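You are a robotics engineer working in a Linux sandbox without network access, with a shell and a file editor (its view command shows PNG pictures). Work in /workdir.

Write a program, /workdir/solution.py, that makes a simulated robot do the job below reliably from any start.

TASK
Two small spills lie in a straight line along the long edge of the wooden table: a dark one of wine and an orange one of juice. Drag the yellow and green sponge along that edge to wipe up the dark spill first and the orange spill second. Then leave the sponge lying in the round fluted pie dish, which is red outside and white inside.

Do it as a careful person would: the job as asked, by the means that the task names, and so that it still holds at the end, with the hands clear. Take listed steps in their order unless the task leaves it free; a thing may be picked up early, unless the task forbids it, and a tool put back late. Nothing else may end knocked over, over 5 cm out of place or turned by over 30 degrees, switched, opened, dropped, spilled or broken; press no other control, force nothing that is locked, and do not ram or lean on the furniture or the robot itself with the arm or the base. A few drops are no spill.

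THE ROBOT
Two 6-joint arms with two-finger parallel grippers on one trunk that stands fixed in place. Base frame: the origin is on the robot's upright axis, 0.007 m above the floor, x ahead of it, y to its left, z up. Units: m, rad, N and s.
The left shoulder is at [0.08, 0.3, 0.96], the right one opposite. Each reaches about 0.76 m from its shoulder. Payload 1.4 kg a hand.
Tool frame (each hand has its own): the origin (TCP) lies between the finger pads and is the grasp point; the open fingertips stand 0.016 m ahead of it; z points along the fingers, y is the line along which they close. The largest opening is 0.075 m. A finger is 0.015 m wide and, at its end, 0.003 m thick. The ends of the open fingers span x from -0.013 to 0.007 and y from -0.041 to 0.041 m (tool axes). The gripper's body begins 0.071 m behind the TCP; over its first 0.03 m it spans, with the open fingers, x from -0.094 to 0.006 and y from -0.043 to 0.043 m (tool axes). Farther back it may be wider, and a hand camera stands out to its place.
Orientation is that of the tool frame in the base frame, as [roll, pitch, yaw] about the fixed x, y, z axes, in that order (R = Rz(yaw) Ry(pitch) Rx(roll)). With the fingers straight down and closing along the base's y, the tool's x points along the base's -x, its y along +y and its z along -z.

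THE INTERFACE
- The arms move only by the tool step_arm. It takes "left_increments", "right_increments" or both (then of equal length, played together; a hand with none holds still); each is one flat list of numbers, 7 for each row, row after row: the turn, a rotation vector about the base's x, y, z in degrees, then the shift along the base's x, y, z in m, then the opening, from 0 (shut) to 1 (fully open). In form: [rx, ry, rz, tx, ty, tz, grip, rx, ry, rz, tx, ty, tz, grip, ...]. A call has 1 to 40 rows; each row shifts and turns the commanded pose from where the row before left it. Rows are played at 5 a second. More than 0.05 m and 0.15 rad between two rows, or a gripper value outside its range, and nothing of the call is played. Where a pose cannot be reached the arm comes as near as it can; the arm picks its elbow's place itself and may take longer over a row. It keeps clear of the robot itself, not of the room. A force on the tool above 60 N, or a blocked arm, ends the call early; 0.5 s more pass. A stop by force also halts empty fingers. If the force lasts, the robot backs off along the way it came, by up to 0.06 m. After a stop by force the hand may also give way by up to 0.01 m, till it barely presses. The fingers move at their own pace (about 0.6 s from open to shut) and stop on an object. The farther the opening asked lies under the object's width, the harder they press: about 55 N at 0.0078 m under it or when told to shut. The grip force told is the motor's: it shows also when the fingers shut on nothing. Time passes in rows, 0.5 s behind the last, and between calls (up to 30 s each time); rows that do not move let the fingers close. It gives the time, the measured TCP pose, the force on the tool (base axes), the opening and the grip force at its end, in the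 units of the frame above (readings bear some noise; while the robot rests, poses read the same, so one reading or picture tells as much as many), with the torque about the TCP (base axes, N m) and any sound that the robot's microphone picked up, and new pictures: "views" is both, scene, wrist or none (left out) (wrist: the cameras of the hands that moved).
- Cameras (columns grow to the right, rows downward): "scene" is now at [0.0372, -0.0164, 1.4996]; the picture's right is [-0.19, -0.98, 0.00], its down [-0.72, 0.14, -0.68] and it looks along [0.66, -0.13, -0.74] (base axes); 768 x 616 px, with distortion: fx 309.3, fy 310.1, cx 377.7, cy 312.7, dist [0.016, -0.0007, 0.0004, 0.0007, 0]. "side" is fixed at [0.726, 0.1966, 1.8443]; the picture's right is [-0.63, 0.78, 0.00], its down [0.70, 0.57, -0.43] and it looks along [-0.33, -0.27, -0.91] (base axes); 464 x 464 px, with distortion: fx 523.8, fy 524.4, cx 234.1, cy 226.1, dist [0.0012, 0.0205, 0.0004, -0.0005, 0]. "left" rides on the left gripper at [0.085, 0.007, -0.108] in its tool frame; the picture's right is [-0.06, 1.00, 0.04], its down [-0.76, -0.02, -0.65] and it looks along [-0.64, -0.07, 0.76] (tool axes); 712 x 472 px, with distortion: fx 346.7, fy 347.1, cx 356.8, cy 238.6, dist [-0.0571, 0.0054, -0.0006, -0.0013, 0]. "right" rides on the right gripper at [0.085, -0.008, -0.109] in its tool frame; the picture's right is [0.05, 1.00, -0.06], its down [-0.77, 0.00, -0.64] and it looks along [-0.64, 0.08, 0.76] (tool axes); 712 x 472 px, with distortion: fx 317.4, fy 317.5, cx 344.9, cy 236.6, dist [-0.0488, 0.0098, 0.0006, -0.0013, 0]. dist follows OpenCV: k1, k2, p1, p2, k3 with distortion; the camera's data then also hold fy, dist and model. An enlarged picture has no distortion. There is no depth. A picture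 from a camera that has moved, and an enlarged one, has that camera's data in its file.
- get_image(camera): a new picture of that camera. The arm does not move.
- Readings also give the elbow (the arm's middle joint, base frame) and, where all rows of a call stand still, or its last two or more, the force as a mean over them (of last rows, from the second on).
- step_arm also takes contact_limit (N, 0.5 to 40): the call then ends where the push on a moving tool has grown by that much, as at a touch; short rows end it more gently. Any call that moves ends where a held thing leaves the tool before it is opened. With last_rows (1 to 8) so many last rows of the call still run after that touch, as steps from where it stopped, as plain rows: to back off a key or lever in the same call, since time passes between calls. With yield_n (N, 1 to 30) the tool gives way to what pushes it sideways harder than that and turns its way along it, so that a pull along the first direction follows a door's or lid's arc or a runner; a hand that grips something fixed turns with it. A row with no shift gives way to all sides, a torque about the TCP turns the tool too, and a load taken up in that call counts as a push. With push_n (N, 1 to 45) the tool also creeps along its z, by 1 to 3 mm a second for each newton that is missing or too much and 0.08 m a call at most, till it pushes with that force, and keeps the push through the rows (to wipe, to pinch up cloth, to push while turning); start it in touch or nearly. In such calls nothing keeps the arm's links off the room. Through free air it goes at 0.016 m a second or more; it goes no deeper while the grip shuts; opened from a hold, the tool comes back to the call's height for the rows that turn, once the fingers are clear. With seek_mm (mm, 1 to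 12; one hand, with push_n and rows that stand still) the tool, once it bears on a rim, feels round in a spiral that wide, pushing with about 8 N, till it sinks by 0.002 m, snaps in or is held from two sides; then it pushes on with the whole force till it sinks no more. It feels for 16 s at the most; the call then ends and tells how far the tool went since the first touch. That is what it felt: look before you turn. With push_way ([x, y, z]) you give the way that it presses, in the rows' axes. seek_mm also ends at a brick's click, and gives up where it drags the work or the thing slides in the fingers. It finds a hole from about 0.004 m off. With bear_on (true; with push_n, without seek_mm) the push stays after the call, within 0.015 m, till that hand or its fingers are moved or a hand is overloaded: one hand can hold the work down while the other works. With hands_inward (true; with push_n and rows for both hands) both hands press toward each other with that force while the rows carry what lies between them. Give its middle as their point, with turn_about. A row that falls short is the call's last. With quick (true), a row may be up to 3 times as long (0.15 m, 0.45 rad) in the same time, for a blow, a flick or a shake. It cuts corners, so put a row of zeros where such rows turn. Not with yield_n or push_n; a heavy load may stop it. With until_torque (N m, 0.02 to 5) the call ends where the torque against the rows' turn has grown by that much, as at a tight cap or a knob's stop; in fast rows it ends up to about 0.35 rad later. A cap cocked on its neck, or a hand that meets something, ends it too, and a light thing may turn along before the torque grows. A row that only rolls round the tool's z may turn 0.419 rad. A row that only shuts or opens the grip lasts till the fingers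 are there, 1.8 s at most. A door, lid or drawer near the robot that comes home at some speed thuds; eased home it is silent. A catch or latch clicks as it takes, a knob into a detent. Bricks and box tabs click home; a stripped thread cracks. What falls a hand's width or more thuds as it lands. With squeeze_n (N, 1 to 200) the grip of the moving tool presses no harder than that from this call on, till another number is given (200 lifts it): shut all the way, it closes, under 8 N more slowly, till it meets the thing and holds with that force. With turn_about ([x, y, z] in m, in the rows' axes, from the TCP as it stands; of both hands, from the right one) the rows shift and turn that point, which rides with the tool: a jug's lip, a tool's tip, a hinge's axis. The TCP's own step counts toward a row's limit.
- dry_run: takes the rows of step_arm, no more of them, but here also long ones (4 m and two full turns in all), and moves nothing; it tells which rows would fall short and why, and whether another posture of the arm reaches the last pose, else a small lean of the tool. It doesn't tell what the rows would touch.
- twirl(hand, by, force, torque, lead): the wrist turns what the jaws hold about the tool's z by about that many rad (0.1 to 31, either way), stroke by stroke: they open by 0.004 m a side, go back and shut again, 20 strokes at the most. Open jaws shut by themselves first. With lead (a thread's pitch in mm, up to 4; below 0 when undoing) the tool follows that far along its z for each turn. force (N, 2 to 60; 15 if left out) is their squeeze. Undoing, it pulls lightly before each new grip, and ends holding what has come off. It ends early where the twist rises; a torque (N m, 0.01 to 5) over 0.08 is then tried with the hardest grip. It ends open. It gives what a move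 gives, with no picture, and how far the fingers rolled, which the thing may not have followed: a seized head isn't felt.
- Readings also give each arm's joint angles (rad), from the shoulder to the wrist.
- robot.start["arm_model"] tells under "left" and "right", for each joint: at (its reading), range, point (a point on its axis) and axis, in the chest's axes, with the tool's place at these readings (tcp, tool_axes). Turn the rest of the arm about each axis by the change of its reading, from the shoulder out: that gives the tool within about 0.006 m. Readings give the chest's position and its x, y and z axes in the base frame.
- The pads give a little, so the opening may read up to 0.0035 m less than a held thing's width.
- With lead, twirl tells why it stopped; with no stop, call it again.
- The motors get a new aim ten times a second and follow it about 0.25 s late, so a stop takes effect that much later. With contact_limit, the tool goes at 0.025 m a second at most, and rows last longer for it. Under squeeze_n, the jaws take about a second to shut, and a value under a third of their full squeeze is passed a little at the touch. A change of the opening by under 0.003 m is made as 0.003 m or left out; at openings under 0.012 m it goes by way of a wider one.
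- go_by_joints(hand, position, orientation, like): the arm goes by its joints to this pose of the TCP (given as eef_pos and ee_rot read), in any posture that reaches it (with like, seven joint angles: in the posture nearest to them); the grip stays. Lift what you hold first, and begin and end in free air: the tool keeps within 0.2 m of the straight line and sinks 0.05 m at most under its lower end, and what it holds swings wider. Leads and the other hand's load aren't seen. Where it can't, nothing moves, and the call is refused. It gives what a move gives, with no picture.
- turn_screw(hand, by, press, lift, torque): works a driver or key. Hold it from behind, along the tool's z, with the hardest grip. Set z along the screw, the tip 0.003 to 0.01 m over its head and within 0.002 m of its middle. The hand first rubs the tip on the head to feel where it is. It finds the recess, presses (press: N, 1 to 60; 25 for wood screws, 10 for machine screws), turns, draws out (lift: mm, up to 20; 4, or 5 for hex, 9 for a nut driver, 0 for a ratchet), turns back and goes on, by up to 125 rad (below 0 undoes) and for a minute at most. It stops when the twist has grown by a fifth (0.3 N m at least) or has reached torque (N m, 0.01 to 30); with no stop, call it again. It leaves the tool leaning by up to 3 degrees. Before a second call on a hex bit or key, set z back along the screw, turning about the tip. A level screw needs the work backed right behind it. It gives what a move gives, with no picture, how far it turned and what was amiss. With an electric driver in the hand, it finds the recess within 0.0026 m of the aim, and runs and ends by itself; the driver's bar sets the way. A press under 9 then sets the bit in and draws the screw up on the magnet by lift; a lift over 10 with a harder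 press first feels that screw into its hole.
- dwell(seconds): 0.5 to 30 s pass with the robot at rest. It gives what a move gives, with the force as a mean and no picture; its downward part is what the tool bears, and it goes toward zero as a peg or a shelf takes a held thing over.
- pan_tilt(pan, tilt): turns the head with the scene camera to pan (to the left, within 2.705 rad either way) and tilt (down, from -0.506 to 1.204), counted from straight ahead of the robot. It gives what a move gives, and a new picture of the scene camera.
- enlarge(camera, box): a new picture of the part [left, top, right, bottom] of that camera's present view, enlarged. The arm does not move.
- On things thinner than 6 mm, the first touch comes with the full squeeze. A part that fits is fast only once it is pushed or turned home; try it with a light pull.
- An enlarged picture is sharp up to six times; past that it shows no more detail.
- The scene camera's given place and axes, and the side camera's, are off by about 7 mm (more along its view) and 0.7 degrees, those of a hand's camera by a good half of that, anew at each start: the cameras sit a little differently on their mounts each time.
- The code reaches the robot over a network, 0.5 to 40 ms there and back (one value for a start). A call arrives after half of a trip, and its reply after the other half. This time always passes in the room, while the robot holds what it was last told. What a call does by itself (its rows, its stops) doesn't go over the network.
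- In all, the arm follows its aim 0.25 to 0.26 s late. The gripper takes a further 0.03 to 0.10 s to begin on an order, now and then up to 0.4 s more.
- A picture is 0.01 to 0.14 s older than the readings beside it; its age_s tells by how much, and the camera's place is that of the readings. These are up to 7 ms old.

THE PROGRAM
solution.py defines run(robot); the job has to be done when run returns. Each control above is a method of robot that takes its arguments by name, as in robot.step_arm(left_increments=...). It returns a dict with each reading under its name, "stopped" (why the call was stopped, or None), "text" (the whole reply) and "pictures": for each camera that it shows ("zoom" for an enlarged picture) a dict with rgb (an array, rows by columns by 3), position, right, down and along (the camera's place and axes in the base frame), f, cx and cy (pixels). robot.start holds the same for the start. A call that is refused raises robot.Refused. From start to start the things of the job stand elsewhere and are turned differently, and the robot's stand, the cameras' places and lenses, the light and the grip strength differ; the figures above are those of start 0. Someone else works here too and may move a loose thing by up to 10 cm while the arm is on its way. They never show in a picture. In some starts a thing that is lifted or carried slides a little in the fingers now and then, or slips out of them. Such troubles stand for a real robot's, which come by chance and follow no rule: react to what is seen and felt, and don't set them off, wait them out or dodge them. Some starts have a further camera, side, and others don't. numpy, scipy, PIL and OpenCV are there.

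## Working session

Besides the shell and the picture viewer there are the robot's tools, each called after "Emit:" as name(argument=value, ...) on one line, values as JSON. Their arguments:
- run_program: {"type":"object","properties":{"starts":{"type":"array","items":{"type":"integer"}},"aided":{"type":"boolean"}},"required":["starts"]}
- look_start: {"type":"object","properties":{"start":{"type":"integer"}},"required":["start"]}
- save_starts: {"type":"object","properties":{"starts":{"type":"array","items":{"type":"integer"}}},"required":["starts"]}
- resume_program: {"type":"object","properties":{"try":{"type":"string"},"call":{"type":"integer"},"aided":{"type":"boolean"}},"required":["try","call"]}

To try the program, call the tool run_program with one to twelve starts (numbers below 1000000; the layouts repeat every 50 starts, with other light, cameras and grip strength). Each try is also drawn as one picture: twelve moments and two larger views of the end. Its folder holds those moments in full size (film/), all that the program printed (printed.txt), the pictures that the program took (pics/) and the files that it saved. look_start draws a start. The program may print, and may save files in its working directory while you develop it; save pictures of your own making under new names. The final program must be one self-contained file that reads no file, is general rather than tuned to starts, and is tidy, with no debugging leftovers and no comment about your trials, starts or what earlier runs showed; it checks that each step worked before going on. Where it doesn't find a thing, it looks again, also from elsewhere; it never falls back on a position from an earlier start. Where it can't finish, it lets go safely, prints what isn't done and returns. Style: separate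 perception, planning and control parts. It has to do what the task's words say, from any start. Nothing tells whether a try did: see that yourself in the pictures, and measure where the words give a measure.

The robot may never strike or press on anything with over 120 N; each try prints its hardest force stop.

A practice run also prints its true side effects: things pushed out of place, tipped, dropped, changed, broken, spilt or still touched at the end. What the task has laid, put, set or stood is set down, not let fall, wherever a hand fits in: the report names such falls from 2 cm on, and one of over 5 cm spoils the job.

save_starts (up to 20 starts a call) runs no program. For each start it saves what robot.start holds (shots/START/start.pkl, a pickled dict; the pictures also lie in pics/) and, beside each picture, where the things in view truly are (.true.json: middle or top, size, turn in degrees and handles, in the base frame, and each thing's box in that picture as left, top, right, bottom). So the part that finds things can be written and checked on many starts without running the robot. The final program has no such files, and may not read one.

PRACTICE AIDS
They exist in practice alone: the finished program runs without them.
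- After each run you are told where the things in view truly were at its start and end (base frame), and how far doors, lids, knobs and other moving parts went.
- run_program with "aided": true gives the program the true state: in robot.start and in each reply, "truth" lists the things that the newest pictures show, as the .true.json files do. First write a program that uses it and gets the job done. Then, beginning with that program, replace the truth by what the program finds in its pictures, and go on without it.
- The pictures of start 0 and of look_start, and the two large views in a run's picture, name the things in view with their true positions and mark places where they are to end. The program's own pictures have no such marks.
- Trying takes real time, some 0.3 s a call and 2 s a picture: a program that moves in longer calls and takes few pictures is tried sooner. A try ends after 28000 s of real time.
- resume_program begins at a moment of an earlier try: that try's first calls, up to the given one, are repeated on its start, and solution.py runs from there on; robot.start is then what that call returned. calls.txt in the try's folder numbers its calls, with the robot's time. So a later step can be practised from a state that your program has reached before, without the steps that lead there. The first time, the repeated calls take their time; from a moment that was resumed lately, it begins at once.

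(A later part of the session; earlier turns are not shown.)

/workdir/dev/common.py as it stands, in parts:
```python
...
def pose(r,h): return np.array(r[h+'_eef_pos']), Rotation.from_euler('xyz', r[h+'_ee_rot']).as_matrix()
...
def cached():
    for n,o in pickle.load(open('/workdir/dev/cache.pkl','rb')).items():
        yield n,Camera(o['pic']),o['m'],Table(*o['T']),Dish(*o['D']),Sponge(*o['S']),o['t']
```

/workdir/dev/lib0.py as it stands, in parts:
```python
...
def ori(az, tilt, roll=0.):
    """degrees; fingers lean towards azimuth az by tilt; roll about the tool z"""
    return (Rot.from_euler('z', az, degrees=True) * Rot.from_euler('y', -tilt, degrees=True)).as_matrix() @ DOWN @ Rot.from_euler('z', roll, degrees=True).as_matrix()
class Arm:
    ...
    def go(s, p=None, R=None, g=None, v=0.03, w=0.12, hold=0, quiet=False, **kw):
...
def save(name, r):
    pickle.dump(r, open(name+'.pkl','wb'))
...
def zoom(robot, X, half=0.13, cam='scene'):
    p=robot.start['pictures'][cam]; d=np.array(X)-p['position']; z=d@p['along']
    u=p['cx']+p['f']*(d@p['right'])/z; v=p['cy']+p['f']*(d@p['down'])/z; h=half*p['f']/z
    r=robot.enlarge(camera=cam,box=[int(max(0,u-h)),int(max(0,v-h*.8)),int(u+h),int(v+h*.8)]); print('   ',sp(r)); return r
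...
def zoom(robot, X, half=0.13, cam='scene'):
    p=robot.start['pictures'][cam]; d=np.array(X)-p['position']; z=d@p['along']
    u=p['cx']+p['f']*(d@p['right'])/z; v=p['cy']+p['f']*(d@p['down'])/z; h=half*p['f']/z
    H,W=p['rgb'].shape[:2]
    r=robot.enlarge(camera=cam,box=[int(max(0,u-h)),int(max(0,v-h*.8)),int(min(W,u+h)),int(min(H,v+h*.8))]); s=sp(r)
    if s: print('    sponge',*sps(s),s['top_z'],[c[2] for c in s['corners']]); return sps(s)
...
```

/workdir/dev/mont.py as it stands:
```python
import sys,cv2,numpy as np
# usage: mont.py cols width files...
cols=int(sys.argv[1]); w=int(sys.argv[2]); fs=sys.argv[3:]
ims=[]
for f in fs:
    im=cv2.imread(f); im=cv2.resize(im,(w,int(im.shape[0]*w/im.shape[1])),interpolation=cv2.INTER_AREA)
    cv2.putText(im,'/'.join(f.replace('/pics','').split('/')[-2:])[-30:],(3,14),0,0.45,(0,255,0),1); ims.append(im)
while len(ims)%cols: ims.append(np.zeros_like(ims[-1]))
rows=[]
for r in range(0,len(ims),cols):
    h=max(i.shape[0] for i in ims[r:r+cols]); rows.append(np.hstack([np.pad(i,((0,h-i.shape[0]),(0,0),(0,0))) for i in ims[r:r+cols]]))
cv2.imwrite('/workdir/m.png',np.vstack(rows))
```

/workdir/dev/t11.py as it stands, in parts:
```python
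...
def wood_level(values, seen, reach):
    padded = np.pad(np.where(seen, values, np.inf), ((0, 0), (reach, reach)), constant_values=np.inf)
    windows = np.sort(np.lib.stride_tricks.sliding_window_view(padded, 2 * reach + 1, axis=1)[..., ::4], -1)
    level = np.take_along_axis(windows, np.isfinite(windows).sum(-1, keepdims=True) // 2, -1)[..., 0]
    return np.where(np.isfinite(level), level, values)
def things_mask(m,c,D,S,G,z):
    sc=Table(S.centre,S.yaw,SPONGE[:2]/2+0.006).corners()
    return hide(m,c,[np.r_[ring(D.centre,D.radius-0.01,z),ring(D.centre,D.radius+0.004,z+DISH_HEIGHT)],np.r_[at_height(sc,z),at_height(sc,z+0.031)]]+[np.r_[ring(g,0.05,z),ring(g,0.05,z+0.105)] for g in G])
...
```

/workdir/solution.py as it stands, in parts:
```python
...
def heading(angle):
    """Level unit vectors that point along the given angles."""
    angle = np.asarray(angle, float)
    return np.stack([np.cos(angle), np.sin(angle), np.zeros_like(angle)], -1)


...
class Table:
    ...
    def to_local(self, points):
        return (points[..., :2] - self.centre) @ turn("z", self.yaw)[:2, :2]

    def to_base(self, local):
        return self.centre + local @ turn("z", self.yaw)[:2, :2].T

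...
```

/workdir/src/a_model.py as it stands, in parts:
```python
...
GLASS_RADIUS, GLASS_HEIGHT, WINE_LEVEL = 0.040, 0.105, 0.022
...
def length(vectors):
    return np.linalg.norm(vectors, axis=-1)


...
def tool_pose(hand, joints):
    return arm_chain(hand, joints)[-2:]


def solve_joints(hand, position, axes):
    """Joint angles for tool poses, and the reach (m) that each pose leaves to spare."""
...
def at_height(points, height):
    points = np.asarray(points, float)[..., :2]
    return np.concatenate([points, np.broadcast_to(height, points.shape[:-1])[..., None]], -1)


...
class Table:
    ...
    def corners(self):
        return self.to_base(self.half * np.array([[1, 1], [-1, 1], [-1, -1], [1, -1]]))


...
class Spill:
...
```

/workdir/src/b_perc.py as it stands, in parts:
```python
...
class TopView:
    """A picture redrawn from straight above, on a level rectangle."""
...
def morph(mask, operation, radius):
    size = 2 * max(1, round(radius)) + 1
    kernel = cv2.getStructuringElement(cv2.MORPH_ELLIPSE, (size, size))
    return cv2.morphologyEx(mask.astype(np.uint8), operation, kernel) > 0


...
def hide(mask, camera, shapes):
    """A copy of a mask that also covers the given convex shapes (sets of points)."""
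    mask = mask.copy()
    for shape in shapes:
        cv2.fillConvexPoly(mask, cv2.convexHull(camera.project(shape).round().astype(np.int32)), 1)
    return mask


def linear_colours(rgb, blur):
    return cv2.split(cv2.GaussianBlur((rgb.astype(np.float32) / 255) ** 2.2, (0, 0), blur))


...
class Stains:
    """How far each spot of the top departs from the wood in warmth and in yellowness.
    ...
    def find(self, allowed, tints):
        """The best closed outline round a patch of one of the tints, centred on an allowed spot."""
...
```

```bash
cd /workdir && cat > dev/t14.py <<'E'
from t11 import things_mask
from common import *
res={}
for n,c,m,T,D,S,t in cached():
    z=t['z']; off=S.centre-t['sponge'][0][:2]
    m2=things_mask(m,c,D,S,[],z)
    m2=m2|(1-hide(m2*0,c,[at_height(replace(T,half=T.half-0.006).corners(),z)]))
    view = TopView(c, m2, T, z + WINE_LEVEL, 0.002)
    red, green, blue = linear_colours(view.rgb, 1.0)
    loc=wood_level(green, view.seen, view.step); gl=np.median(green[view.seen])
    d=np.min([length(view.points-g-off) for g in t['glasses']],0)
    disc = cv2.getStructuringElement(cv2.MORPH_ELLIPSE, (33, 33)).astype(np.float32)
    for name,lv in (('loc',loc),('gl',gl),('mix',np.sqrt(loc*gl))):
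      for thr in (0.2,0.25,0.3):
        for rg in (1.2,1.5):
          for cl in (0,6,10):
            wine = view.seen & (green < thr * lv) & (red > rg * green)
            if cl: wine=morph(morph(wine,cv2.MORPH_OPEN,1),cv2.MORPH_CLOSE,cl)
            share = cv2.filter2D(wine.astype(np.float32), -1, disc / disc.sum(), borderType=cv2.BORDER_CONSTANT)
            share = cv2.GaussianBlur(share, (0, 0), 1.5)
            res.setdefault((name,thr,rg,cl),[]).append((min(share[length(view.points-g-off)<0.025].max() for g in t['glasses']),share[d>0.08].max()))
for k,v in sorted(res.items(),key=lambda kv:np.array(kv[1])[:,1].max()-np.array(kv[1])[:,0].min())[:12]:
    v=np.array(v); print(k,np.sort(v[:,0])[:4].round(2),np.sort(v[:,1])[-4:].round(2))
E
python3 dev/t14.py
```

```text
('mix', 0.25, 1.2, 10) [0.68 0.72 0.81 0.83] [0.42 0.43 0.45 0.45]
('mix', 0.25, 1.5, 10) [0.68 0.72 0.81 0.83] [0.42 0.43 0.45 0.45]
('mix', 0.3, 1.2, 10) [0.79 0.79 0.84 0.89] [0.48 0.49 0.57 0.6 ]
('mix', 0.3, 1.5, 10) [0.79 0.79 0.84 0.89] [0.48 0.49 0.57 0.6 ]
('mix', 0.2, 1.2, 10) [0.58 0.63 0.72 0.73] [0.37 0.38 0.4  0.41]
('mix', 0.2, 1.5, 10) [0.58 0.63 0.72 0.73] [0.37 0.38 0.4  0.41]
('gl', 0.2, 1.2, 10) [0.59 0.66 0.68 0.7 ] [0.4  0.41 0.43 0.44]
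('gl', 0.2, 1.5, 10) [0.59 0.66 0.68 0.7 ] [0.4  0.41 0.43 0.44]
('gl', 0.25, 1.2, 10) [0.67 0.73 0.8  0.81] [0.49 0.49 0.53 0.55]
('gl', 0.25, 1.5, 10) [0.67 0.73 0.8  0.81] [0.49 0.49 0.53 0.55]
('gl', 0.3, 1.2, 10) [0.76 0.8  0.84 0.85] [0.52 0.52 0.63 0.67]
('gl', 0.3, 1.5, 10) [0.76 0.8  0.84 0.85] [0.52 0.52 0.63 0.67]
```

```bash
cd /workdir && sed -i 's/share\[d>0.08\].max()/share[(d>0.08)\&(length(view.points-D.centre)>D.radius+0.025)\&(T.inside(view.points)>0.015)].max()/' dev/t14.py && sed -i 's/np.sort(v\[:,1\])\[-4:\].round(2))/np.sort(v[:,1])[-4:].round(2),v[:,1].argsort()[-4:])/' dev/t14.py && python3 dev/t14.py
```

```text
('mix', 0.3, 1.2, 10) [0.79 0.79 0.84 0.89] [0.44 0.45 0.46 0.48] [11  9  1 14]
('mix', 0.3, 1.5, 10) [0.79 0.79 0.84 0.89] [0.44 0.45 0.46 0.48] [11  9  1 14]
('gl', 0.3, 1.2, 10) [0.76 0.8  0.84 0.85] [0.47 0.47 0.5  0.51] [ 9 30  1 14]
('gl', 0.3, 1.5, 10) [0.76 0.8  0.84 0.85] [0.47 0.47 0.5  0.51] [ 9 30  1 14]
('mix', 0.25, 1.2, 10) [0.68 0.72 0.81 0.83] [0.4  0.41 0.42 0.45] [11  9  1 14]
('mix', 0.25, 1.5, 10) [0.68 0.72 0.81 0.83] [0.4  0.41 0.42 0.45] [11  9  1 14]
('mix', 0.2, 1.2, 10) [0.58 0.63 0.72 0.73] [0.34 0.35 0.37 0.39] [11 22  1 14]
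('mix', 0.2, 1.5, 10) [0.58 0.63 0.72 0.73] [0.34 0.35 0.37 0.39] [11 22  1 14]
('gl', 0.25, 1.2, 10) [0.67 0.73 0.8  0.81] [0.44 0.45 0.47 0.48] [ 9 30  1 14]
('gl', 0.25, 1.5, 10) [0.67 0.73 0.8  0.81] [0.44 0.45 0.47 0.48] [ 9 30  1 14]
('gl', 0.2, 1.2, 10) [0.59 0.66 0.68 0.7 ] [0.38 0.4  0.41 0.44] [26  9  1 14]
('gl', 0.2, 1.5, 10) [0.59 0.66 0.68 0.7 ] [0.38 0.4  0.41 0.44] [26  9  1 14]
```

```bash
cd /workdir && cat > dev/t15.py <<'E'
from t11 import things_mask
from common import *
for n,c,m,T,D,S,t in cached():
    if n not in (0,30,31,6): continue
    z=t['z']; off=S.centre-t['sponge'][0][:2]
    m2=things_mask(m,c,D,S,t['glasses']+off,z)
    st=Stains(c,m2,T,z); v=st.view
    a=st.find(st.colour[...,0]<-8,[np.array([-1.,0])])
    L=T.to_local(a[1]); dark=Spill(T.to_base((L.max(0)+L.min(0))/2),np.ptp(L,axis=0)/2,None)
    st=Stains(c,m2,T,z,[dark]); rel=np.abs(T.to_local(v.points)-T.to_local(dark.centre))
    b=st.find((rel[...,1]<0.025)&(rel[...,0]>0.08)&(rel[...,0]<0.35),heading(np.radians(np.arange(-90,91,30)))[:,:2])
    L2=T.to_local(b[1])
    print(n,z,dark.centre-off,T.to_base((L2.max(0)+L2.min(0))/2)-off,t['sponge'],t['dish'],t['glasses'])
E
python3 dev/t15.py
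cat dev/lib0.py > solution.py; cat >> solution.py <<'E'
def run(robot):
    A=Arm(robot,'right'); z=0.893
    def look(): zoom(robot,[0.48,-0.08,z],0.26)
    A.go([0.29,-0.25,1.0]); 
    R=ori(10,45,-90)
    A.go([0.44,-0.246,z+0.09],R,g=0.)
    A.go([0.472,-0.246,z+0.06],R,hold=2)
    A.go([0.472,-0.246,z+0.031+0.011-0.016],R,v=0.01,hold=2)
    look()
    A.go([0.462,-0.02,z+0.031+0.011-0.016],R,v=0.012,hold=1)
    look()
    A.go([0.462,-0.24,z+0.031+0.011-0.016],R,v=0.012,hold=1)
    look()
    A.go([0.50,-0.24,z+0.031+0.011-0.016],R,v=0.012,hold=1)
    A.go([0.50,-0.02,z+0.031+0.011-0.016],R,v=0.012,hold=1)
    A.go([0.50,-0.24,z+0.031+0.011-0.016],R,v=0.012,hold=1)
    look()
    A.go([0.472,-0.2,z+0.031+0.011-0.016],R,v=0.012,hold=1)
    A.go([0.475,0.13,z+0.031+0.011-0.016],R,v=0.012,hold=1)
    A.go([0.472,-0.2,z+0.031+0.011-0.016],R,v=0.012,hold=1)
    A.go([0.40,-0.25,z+0.13],R)
    c,yaw=zoom(robot,[0.48,-0.08,z],0.26)
    dump=robot.dwell(seconds=1)
E
```

```text
0 0.893 [ 0.44714172 -0.07558561] [0.4579771  0.08104323] (array([ 0.485, -0.246,  0.909]), np.float64(1.4700153277102288)) {'name': 'pie dish', 'centre': [0.677, 0.079, 0.914], 'size': [0.272, 0.274, 0.043], 'yaw': 1.0, 'tilt': 0, 'foot_top_z': [0.893, 0.935]} [[ 0.582  0.276]
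 [ 0.603 -0.287]]
6 0.905 [ 0.64349346 -0.0089079 ] [ 0.64333563 -0.16695844] (array([0.609, 0.137, 0.922]), np.float64(3.0408116545051254)) {'name': 'pie dish', 'centre': [0.413, -0.187, 0.928], 'size': [0.269, 0.271, 0.046], 'yaw': 77.0, 'tilt': 0, 'foot_top_z': [0.905, 0.952]} [[ 0.5    0.186]
 [ 0.532 -0.351]]
30 0.894 [0.68254768 0.11862253] [ 0.70219645 -0.03826572] (array([0.427, 0.121, 0.91 ]), np.float64(1.2472821057965617)) {'name': 'pie dish', 'centre': [0.505, -0.082, 0.916], 'size': [0.259, 0.261, 0.045], 'yaw': 93.0, 'tilt': 0, 'foot_top_z': [0.894, 0.939]} [[ 0.471  0.321]
 [ 0.64  -0.252]]
31 0.899 [0.66271241 0.2194188 ] [0.68122795 0.06350159] (array([0.384, 0.268, 0.916]), np.float64(1.9946639373246757)) {'name': 'pie dish', 'centre': [0.506, -0.031, 0.923], 'size': [0.253, 0.255, 0.046], 'yaw': -7.0, 'tilt': 0, 'foot_top_z': [0.899, 0.946]} [[ 0.44   0.4  ]
 [ 0.687 -0.156]]
```

Emit:
run_program(starts=[0], aided=true)

```text
start 0: the program ran to its end; ended at 45 s after 19 calls; force stops 0; side effects: none; picture: runs/011_start0/film.png
truly, at the start (base frame, m): sponge middle [0.485, -0.246, 0.909]; pie dish middle [0.677, 0.079, 0.914], turned 1.0 degrees; wine glass middle [0.582, 0.276, 0.945], turned 144.0 degrees; wine glass middle [0.603, -0.287, 0.945], turned 68.0 degrees
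truly, at the end (base frame, m): sponge middle [0.49, -0.193, 0.909]; pie dish middle [0.677, 0.079, 0.914], turned 1.0 degrees; wine glass middle [0.603, -0.287, 0.945], turned 68.0 degrees; wine glass middle [0.582, 0.276, 0.945], turned 144.0 degrees
t=1.4 right cmd [ 0.29 -0.25  1.  ] err [-0.7  0.6 -3.5] rot [-0.1  0.9 -0.1] F [-1.4, 0.0, -3.4] w 0.0749 0.0 None
t=5.1 right cmd [ 0.44  -0.246  0.983] err [-0.5  0.5 -2. ] rot [-0.1  0.6 -0.4] F [3.6, 2.0, 1.2] w 0.0 37.9 None
t=6.4 right cmd [ 0.472 -0.246  0.953] err [-3.5 -0.5 -3.4] rot [-0.2  0.9 -0.5] F [-4.1, 0.0, -1.1] w 0.0 38.2 None
t=8.1 right cmd [ 0.472 -0.246  0.919] err [3.5 1.3 8.7] rot [ 0.4 -1.2 -0.4] F [-1.0, 0.1, 3.3] w 0.0 38.3 None
    sponge [ 0.488 -0.246  0.909] 84.22567409733671 0.925 [0.897, 0.922, 0.921, 0.896]
t=12.6 right cmd [ 0.462 -0.02   0.919] err [ 6.2 -5.1  9.9] rot [ 0.1 -2.  -1. ] F [-2.5, -5.8, 1.5] w 0.0 38.2 None
    sponge [ 0.481 -0.028  0.909] 82.95423087513251 0.926 [0.897, 0.898, 0.911, 0.921]
t=17.1 right cmd [ 0.462 -0.24   0.919] err [7.6 7.  6.9] rot [ 1.  -2.1  0.5] F [2.6, 1.8, 2.3] w 0.0 38.3 None
    sponge [ 0.483 -0.231  0.909] 86.18592516570965 0.925 [0.897, 0.921, 0.922, 0.897]
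t=18.6 right cmd [ 0.5   -0.24   0.919] err [2.8 1.9 6.4] rot [ 0.4 -1.9 -0.3] F [-6.1, -1.0, 1.0] w 0.0 38.6 None
t=23.1 right cmd [ 0.5   -0.02   0.919] err [ 4.8 -5.2 10.3] rot [ 0.2 -2.  -0.9] F [-2.8, -4.6, 0.5] w 0.0 38.7 None
t=27.6 right cmd [ 0.5   -0.24   0.919] err [8.1 8.  6.8] rot [ 0.8 -1.7  0.6] F [3.3, 3.0, 1.6] w 0.0 38.6 None
    sponge [ 0.521 -0.229  0.909] 86.82016988013578 0.925 [0.897, 0.921, 0.921, 0.897]
t=29.3 right cmd [ 0.472 -0.2    0.919] err [10.5 -1.1  7.8] rot [-0.1 -2.4 -0.6] F [2.5, -0.9, 0.8] w 0.0 38.2 None
t=35.6 right cmd [0.475 0.13  0.919] err [ 6.3 -4.5 13.2] rot [ 0.2 -1.6 -0.8] F [-3.3, -9.1, 1.4] w 0.0 38.8 None
t=42.0 right cmd [ 0.472 -0.2    0.919] err [8.2 7.2 7.1] rot [ 1.  -1.9  0.5] F [2.3, 3.5, 1.0] w 0.0 38.5 None
t=43.5 right cmd [ 0.4   -0.25   1.023] err [-0.4  1.6 -4.6] rot [-0.   0.2 -0.4] F [-2.2, -0.3, -4.4] w 0.0 37.8 None
    sponge [ 0.49  -0.193  0.909] 86.78451600825179 0.924 [0.896, 0.922, 0.922, 0.922]
```

```bash
cd /workdir && ls runs/011_start0/pics && python3 dev/mont.py 3 520 runs/011_start0/pics/*zoom*.png
```

```text
000_left.json
000_left.png
000_right.json
000_right.png
000_scene.json
000_scene.png
000_side.json
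000_side.png
006_zoom.json
006_zoom.png
009_zoom.json
009_zoom.png
011_zoom.json
011_zoom.png
017_zoom.json
017_zoom.png
024_zoom.json
024_zoom.png
```

View /workdir/m.png

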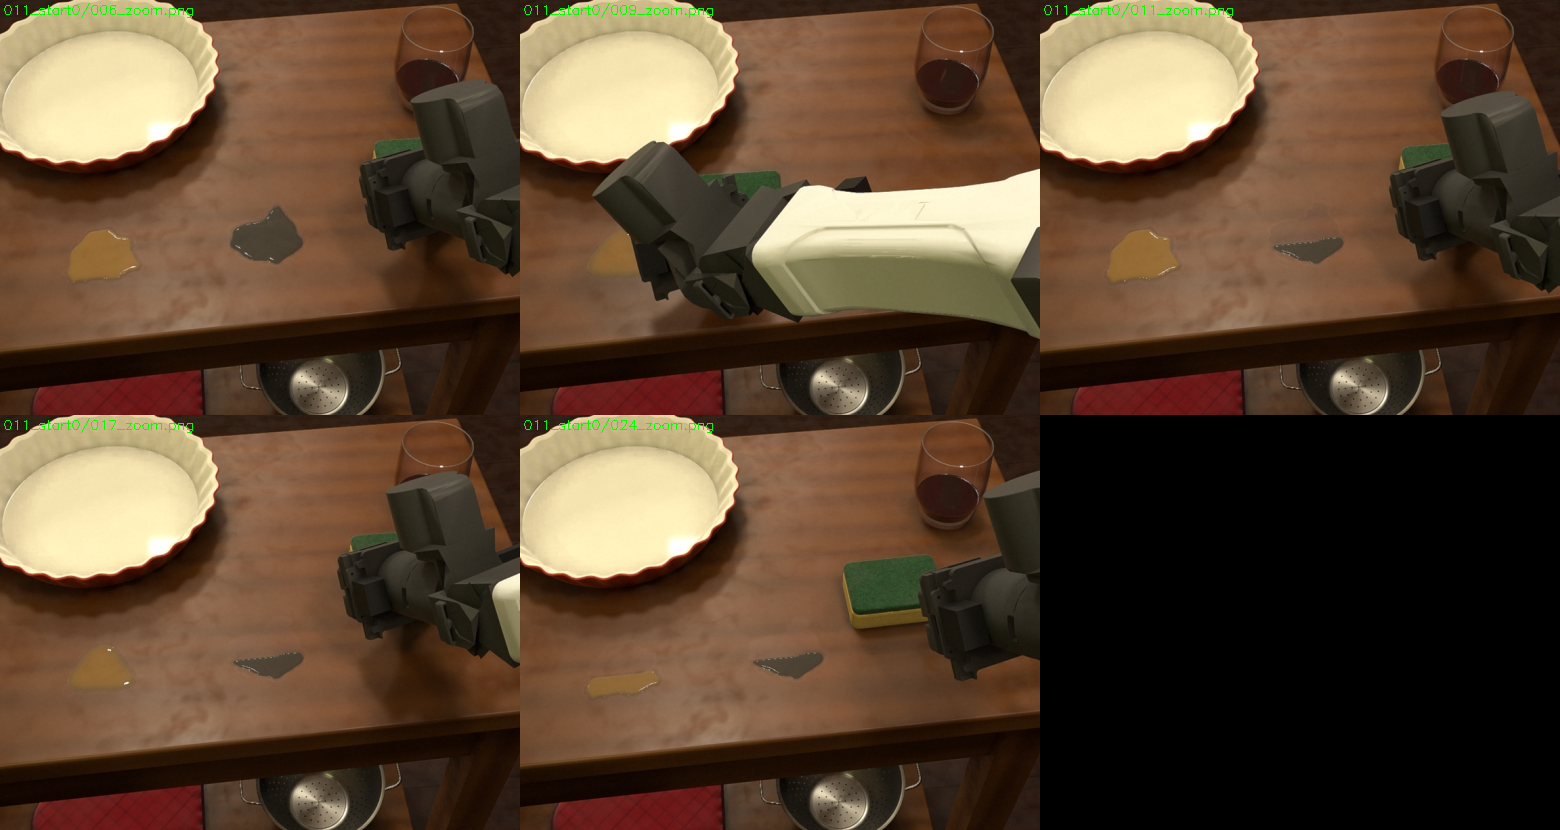

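```bash
cd /workdir && cat dev/lib0.py > solution.py; cat >> solution.py <<'E'
def run(robot):
    import sys; sys.stdout=open('log.txt','w',buffering=1)
    A=Arm(robot,'right'); z=0.893; log=[]
    A.go([0.29,-0.25,1.0])
    for (x,y),lean,roll in (((0.42,-0.16),10,0),((0.56,-0.13),35,0),((0.70,-0.14),55,-90)):
        R=ori(np.degrees(np.arctan2(y+.3,x-.06)),lean,roll)
        A.go([x,y,z+0.11],R,g=0.)
        for h in (0.04,0.025,0.01,0.0,-0.01,-0.02,-0.03,-0.04,-0.02,0.0,0.03,0.11):
            r=A.go([x,y,z+h],R,v=0.01,hold=3); log.append((A.p,A.R,r))
    save('log',log)
E
```

```text
(no output)
```

Emit:
run_program(starts=[0], aided=true)

```text
start 0: the program ran to its end; ended at 72 s after 40 calls; force stops 0; side effects: sponge was laid on the spill, not wiped over it; picture: runs/012_start0/film.png
truly, at the start (base frame, m): sponge middle [0.485, -0.246, 0.909]; pie dish middle [0.677, 0.079, 0.914], turned 1.0 degrees; wine glass middle [0.582, 0.276, 0.945], turned 144.0 degrees; wine glass middle [0.603, -0.287, 0.945], turned 68.0 degrees
truly, at the end (base frame, m): sponge middle [0.485, -0.246, 0.909]; pie dish middle [0.677, 0.079, 0.914], turned 1.0 degrees; wine glass middle [0.602, -0.289, 0.945], turned 67.0 degrees; wine glass middle [0.582, 0.276, 0.945], turned 144.0 degrees
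```

```bash
cd /workdir && cat > dev/t16.py <<'E'
from common import *
np.set_printoptions(linewidth=200,suppress=True)
for p,R,r in pickle.load(open(sorted(glob.glob('runs/*_start0/log.pkl'))[-1],'rb')):
    qa=solve_joints('right',p,R)[0]; mp,mR=pose(r,'right'); qm=solve_joints('right',mp,mR)[0]
    J=(tool_pose('right',qm+1e-4*np.eye(6))[0]-mp)[:,2]/1e-4
    print(round(p[2]-.893,3),round(mp[2]-.893,4),((qm-qa)*1000).round(),J.round(2),r['right_force'])
E
python3 dev/t16.py
```

```text
0.04 0.0397 [-5.  5. -5.  4. -3.  7.] [ 0.   -0.37 -0.25  0.   -0.   -0.  ] [2.6, 1.2, 0.7]
0.025 0.0267 [-4. -3. -2.  2. -3.  7.] [ 0.   -0.37 -0.25  0.   -0.   -0.  ] [1.4, 0.1, 1.4]
0.01 0.015 [ -3. -11.  -3.   4.  -3.   8.] [ 0.   -0.37 -0.25 -0.   -0.   -0.  ] [-0.3, -0.6, 1.3]
0.0 0.0141 [ -3. -21. -26.  33.  -3.   6.] [ 0.   -0.37 -0.25 -0.   -0.   -0.  ] [3.9, 1.3, 9.0]
-0.01 0.0137 [ -3. -35. -45.  60.  -3.   6.] [ 0.   -0.37 -0.25 -0.   -0.   -0.  ] [1.7, 1.0, 13.3]
-0.02 0.0135 [ -4. -62. -44.  71.  -3.   7.] [ 0.   -0.37 -0.25 -0.01 -0.   -0.  ] [-0.1, -0.1, 15.8]
-0.03 0.0132 [ -3. -80. -57.  95.  -3.   6.] [ 0.   -0.37 -0.26 -0.01 -0.   -0.  ] [-1.0, -1.3, 20.5]
-0.04 0.0127 [ -3. -98. -70. 119.  -3.   7.] [ 0.   -0.37 -0.26 -0.01 -0.   -0.  ] [-2.9, -1.3, 25.2]
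-0.02 0.0132 [ -3. -71. -30.  55.  -3.   6.] [-0.   -0.37 -0.26 -0.01 -0.   -0.  ] [-6.0, -2.7, 13.9]
0.0 0.014 [ -3. -34.  -6.  13.  -3.   6.] [ 0.   -0.37 -0.25 -0.   -0.   -0.  ] [-5.0, -1.7, 3.7]
0.03 0.0302 [-2. -5.  7. -5. -3.  7.] [ 0.   -0.37 -0.25  0.   -0.   -0.  ] [-2.1, -0.9, -1.3]
0.11 0.1125 [ -4. -11.   6.  -3.  -3.   5.] [-0.   -0.37 -0.25  0.   -0.   -0.  ] [-3.8, -0.2, -2.1]
0.04 0.0367 [  1.  11. -10.  13.  -2.   5.] [ 0.   -0.51 -0.35 -0.1  -0.    0.  ] [2.7, 1.8, 1.3]
0.025 0.0261 [  1.   3. -11.  12.  -2.   5.] [-0.   -0.51 -0.35 -0.1  -0.    0.  ] [1.3, 0.9, 1.1]
0.01 0.017 [  2.  -9. -10.  12.  -1.   4.] [ 0.   -0.51 -0.35 -0.1  -0.    0.  ] [-0.6, 0.2, 1.5]
0.0 0.0103 [  1. -13. -16.  22.  -2.   5.] [-0.   -0.51 -0.35 -0.1  -0.    0.  ] [1.8, 0.6, 4.6]
-0.01 0.0099 [  0. -29. -26.  39.  -2.   4.] [ 0.   -0.51 -0.35 -0.11 -0.    0.  ] [1.6, 0.6, 9.0]
-0.02 0.0092 [  1. -48. -29.  51.  -2.   5.] [ 0.   -0.51 -0.35 -0.11 -0.    0.  ] [-3.5, -0.5, 10.9]
-0.03 0.0088 [  0. -63. -42.  75.  -2.   5.] [ 0.   -0.51 -0.35 -0.11 -0.    0.  ] [-2.8, -0.6, 14.6]
-0.04 0.0083 [  1. -84. -43.  86.  -2.   5.] [ 0.   -0.51 -0.36 -0.11 -0.    0.  ] [-7.9, -2.5, 16.7]
-0.02 0.0091 [  0. -58.  -7.  27.  -2.   4.] [-0.   -0.51 -0.36 -0.11 -0.    0.  ] [-12.0, -4.3, 6.6]
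0.0 0.0103 [  0. -23.   4.  -0.  -2.   4.] [ 0.   -0.51 -0.35 -0.11 -0.    0.  ] [-7.9, -2.7, -0.4]
0.03 0.0281 [ 1. -1.  8. -3. -2.  5.] [ 0.   -0.51 -0.35 -0.1  -0.    0.  ] [-3.4, -1.0, -2.4]
0.11 0.1133 [ 1. -9.  5. -3. -2.  5.] [ 0.   -0.51 -0.35 -0.1  -0.    0.  ] [-6.7, -2.3, -1.8]
0.04 0.0501 [  1. -12. -12.  16.  -3.   5.] [-0.   -0.64 -0.44 -0.19 -0.03 -0.04] [-0.6, 0.4, 1.9]
0.025 0.0357 [  1.  -8. -19.  15.  -2.   3.] [ 0.   -0.64 -0.44 -0.19 -0.03 -0.04] [0.9, 0.9, 1.6]
0.01 0.0371 [  2. -28. -20.  -1.  -7.  -9.] [-0.   -0.64 -0.44 -0.2  -0.03 -0.04] [0.5, 0.7, 3.3]
0.0 0.0366 [  2. -31. -28. -14. -14. -26.] [ 0.   -0.65 -0.44 -0.2  -0.03 -0.04] [-1.0, 0.0, 4.8]
-0.01 0.0374 [  2. -43. -27. -31. -21. -38.] [-0.   -0.65 -0.44 -0.21 -0.03 -0.04] [0.3, -0.3, 6.8]
-0.02 0.0378 [  2. -48. -36. -39. -23. -58.] [-0.   -0.65 -0.45 -0.21 -0.03 -0.04] [-0.9, 0.2, 6.9]
-0.03 0.0381 [  2. -57. -39. -54. -23. -78.] [-0.   -0.66 -0.45 -0.21 -0.03 -0.04] [-2.3, 0.4, 8.6]
-0.04 0.039 [  3. -64. -41. -75. -24. -93.] [ 0.   -0.66 -0.45 -0.21 -0.02 -0.04] [-1.0, 0.3, 8.4]
-0.02 0.0354 [  4. -28. -37. -80. -25. -98.] [ 0.   -0.66 -0.45 -0.21 -0.03 -0.04] [-0.1, 1.1, 5.5]
0.0 0.0322 [  3. -16. -18. -52. -25. -77.] [ 0.   -0.65 -0.44 -0.2  -0.03 -0.04] [-0.2, 0.7, 2.3]
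0.03 0.0299 [  2.  12.  -3. -22. -17. -36.] [-0.   -0.64 -0.44 -0.19 -0.03 -0.04] [0.8, 0.6, -0.9]
0.11 0.0969 [ 1. 19.  3. -0. -4. -5.] [-0.   -0.64 -0.44 -0.19 -0.03 -0.04] [1.2, 0.5, -2.0]
```

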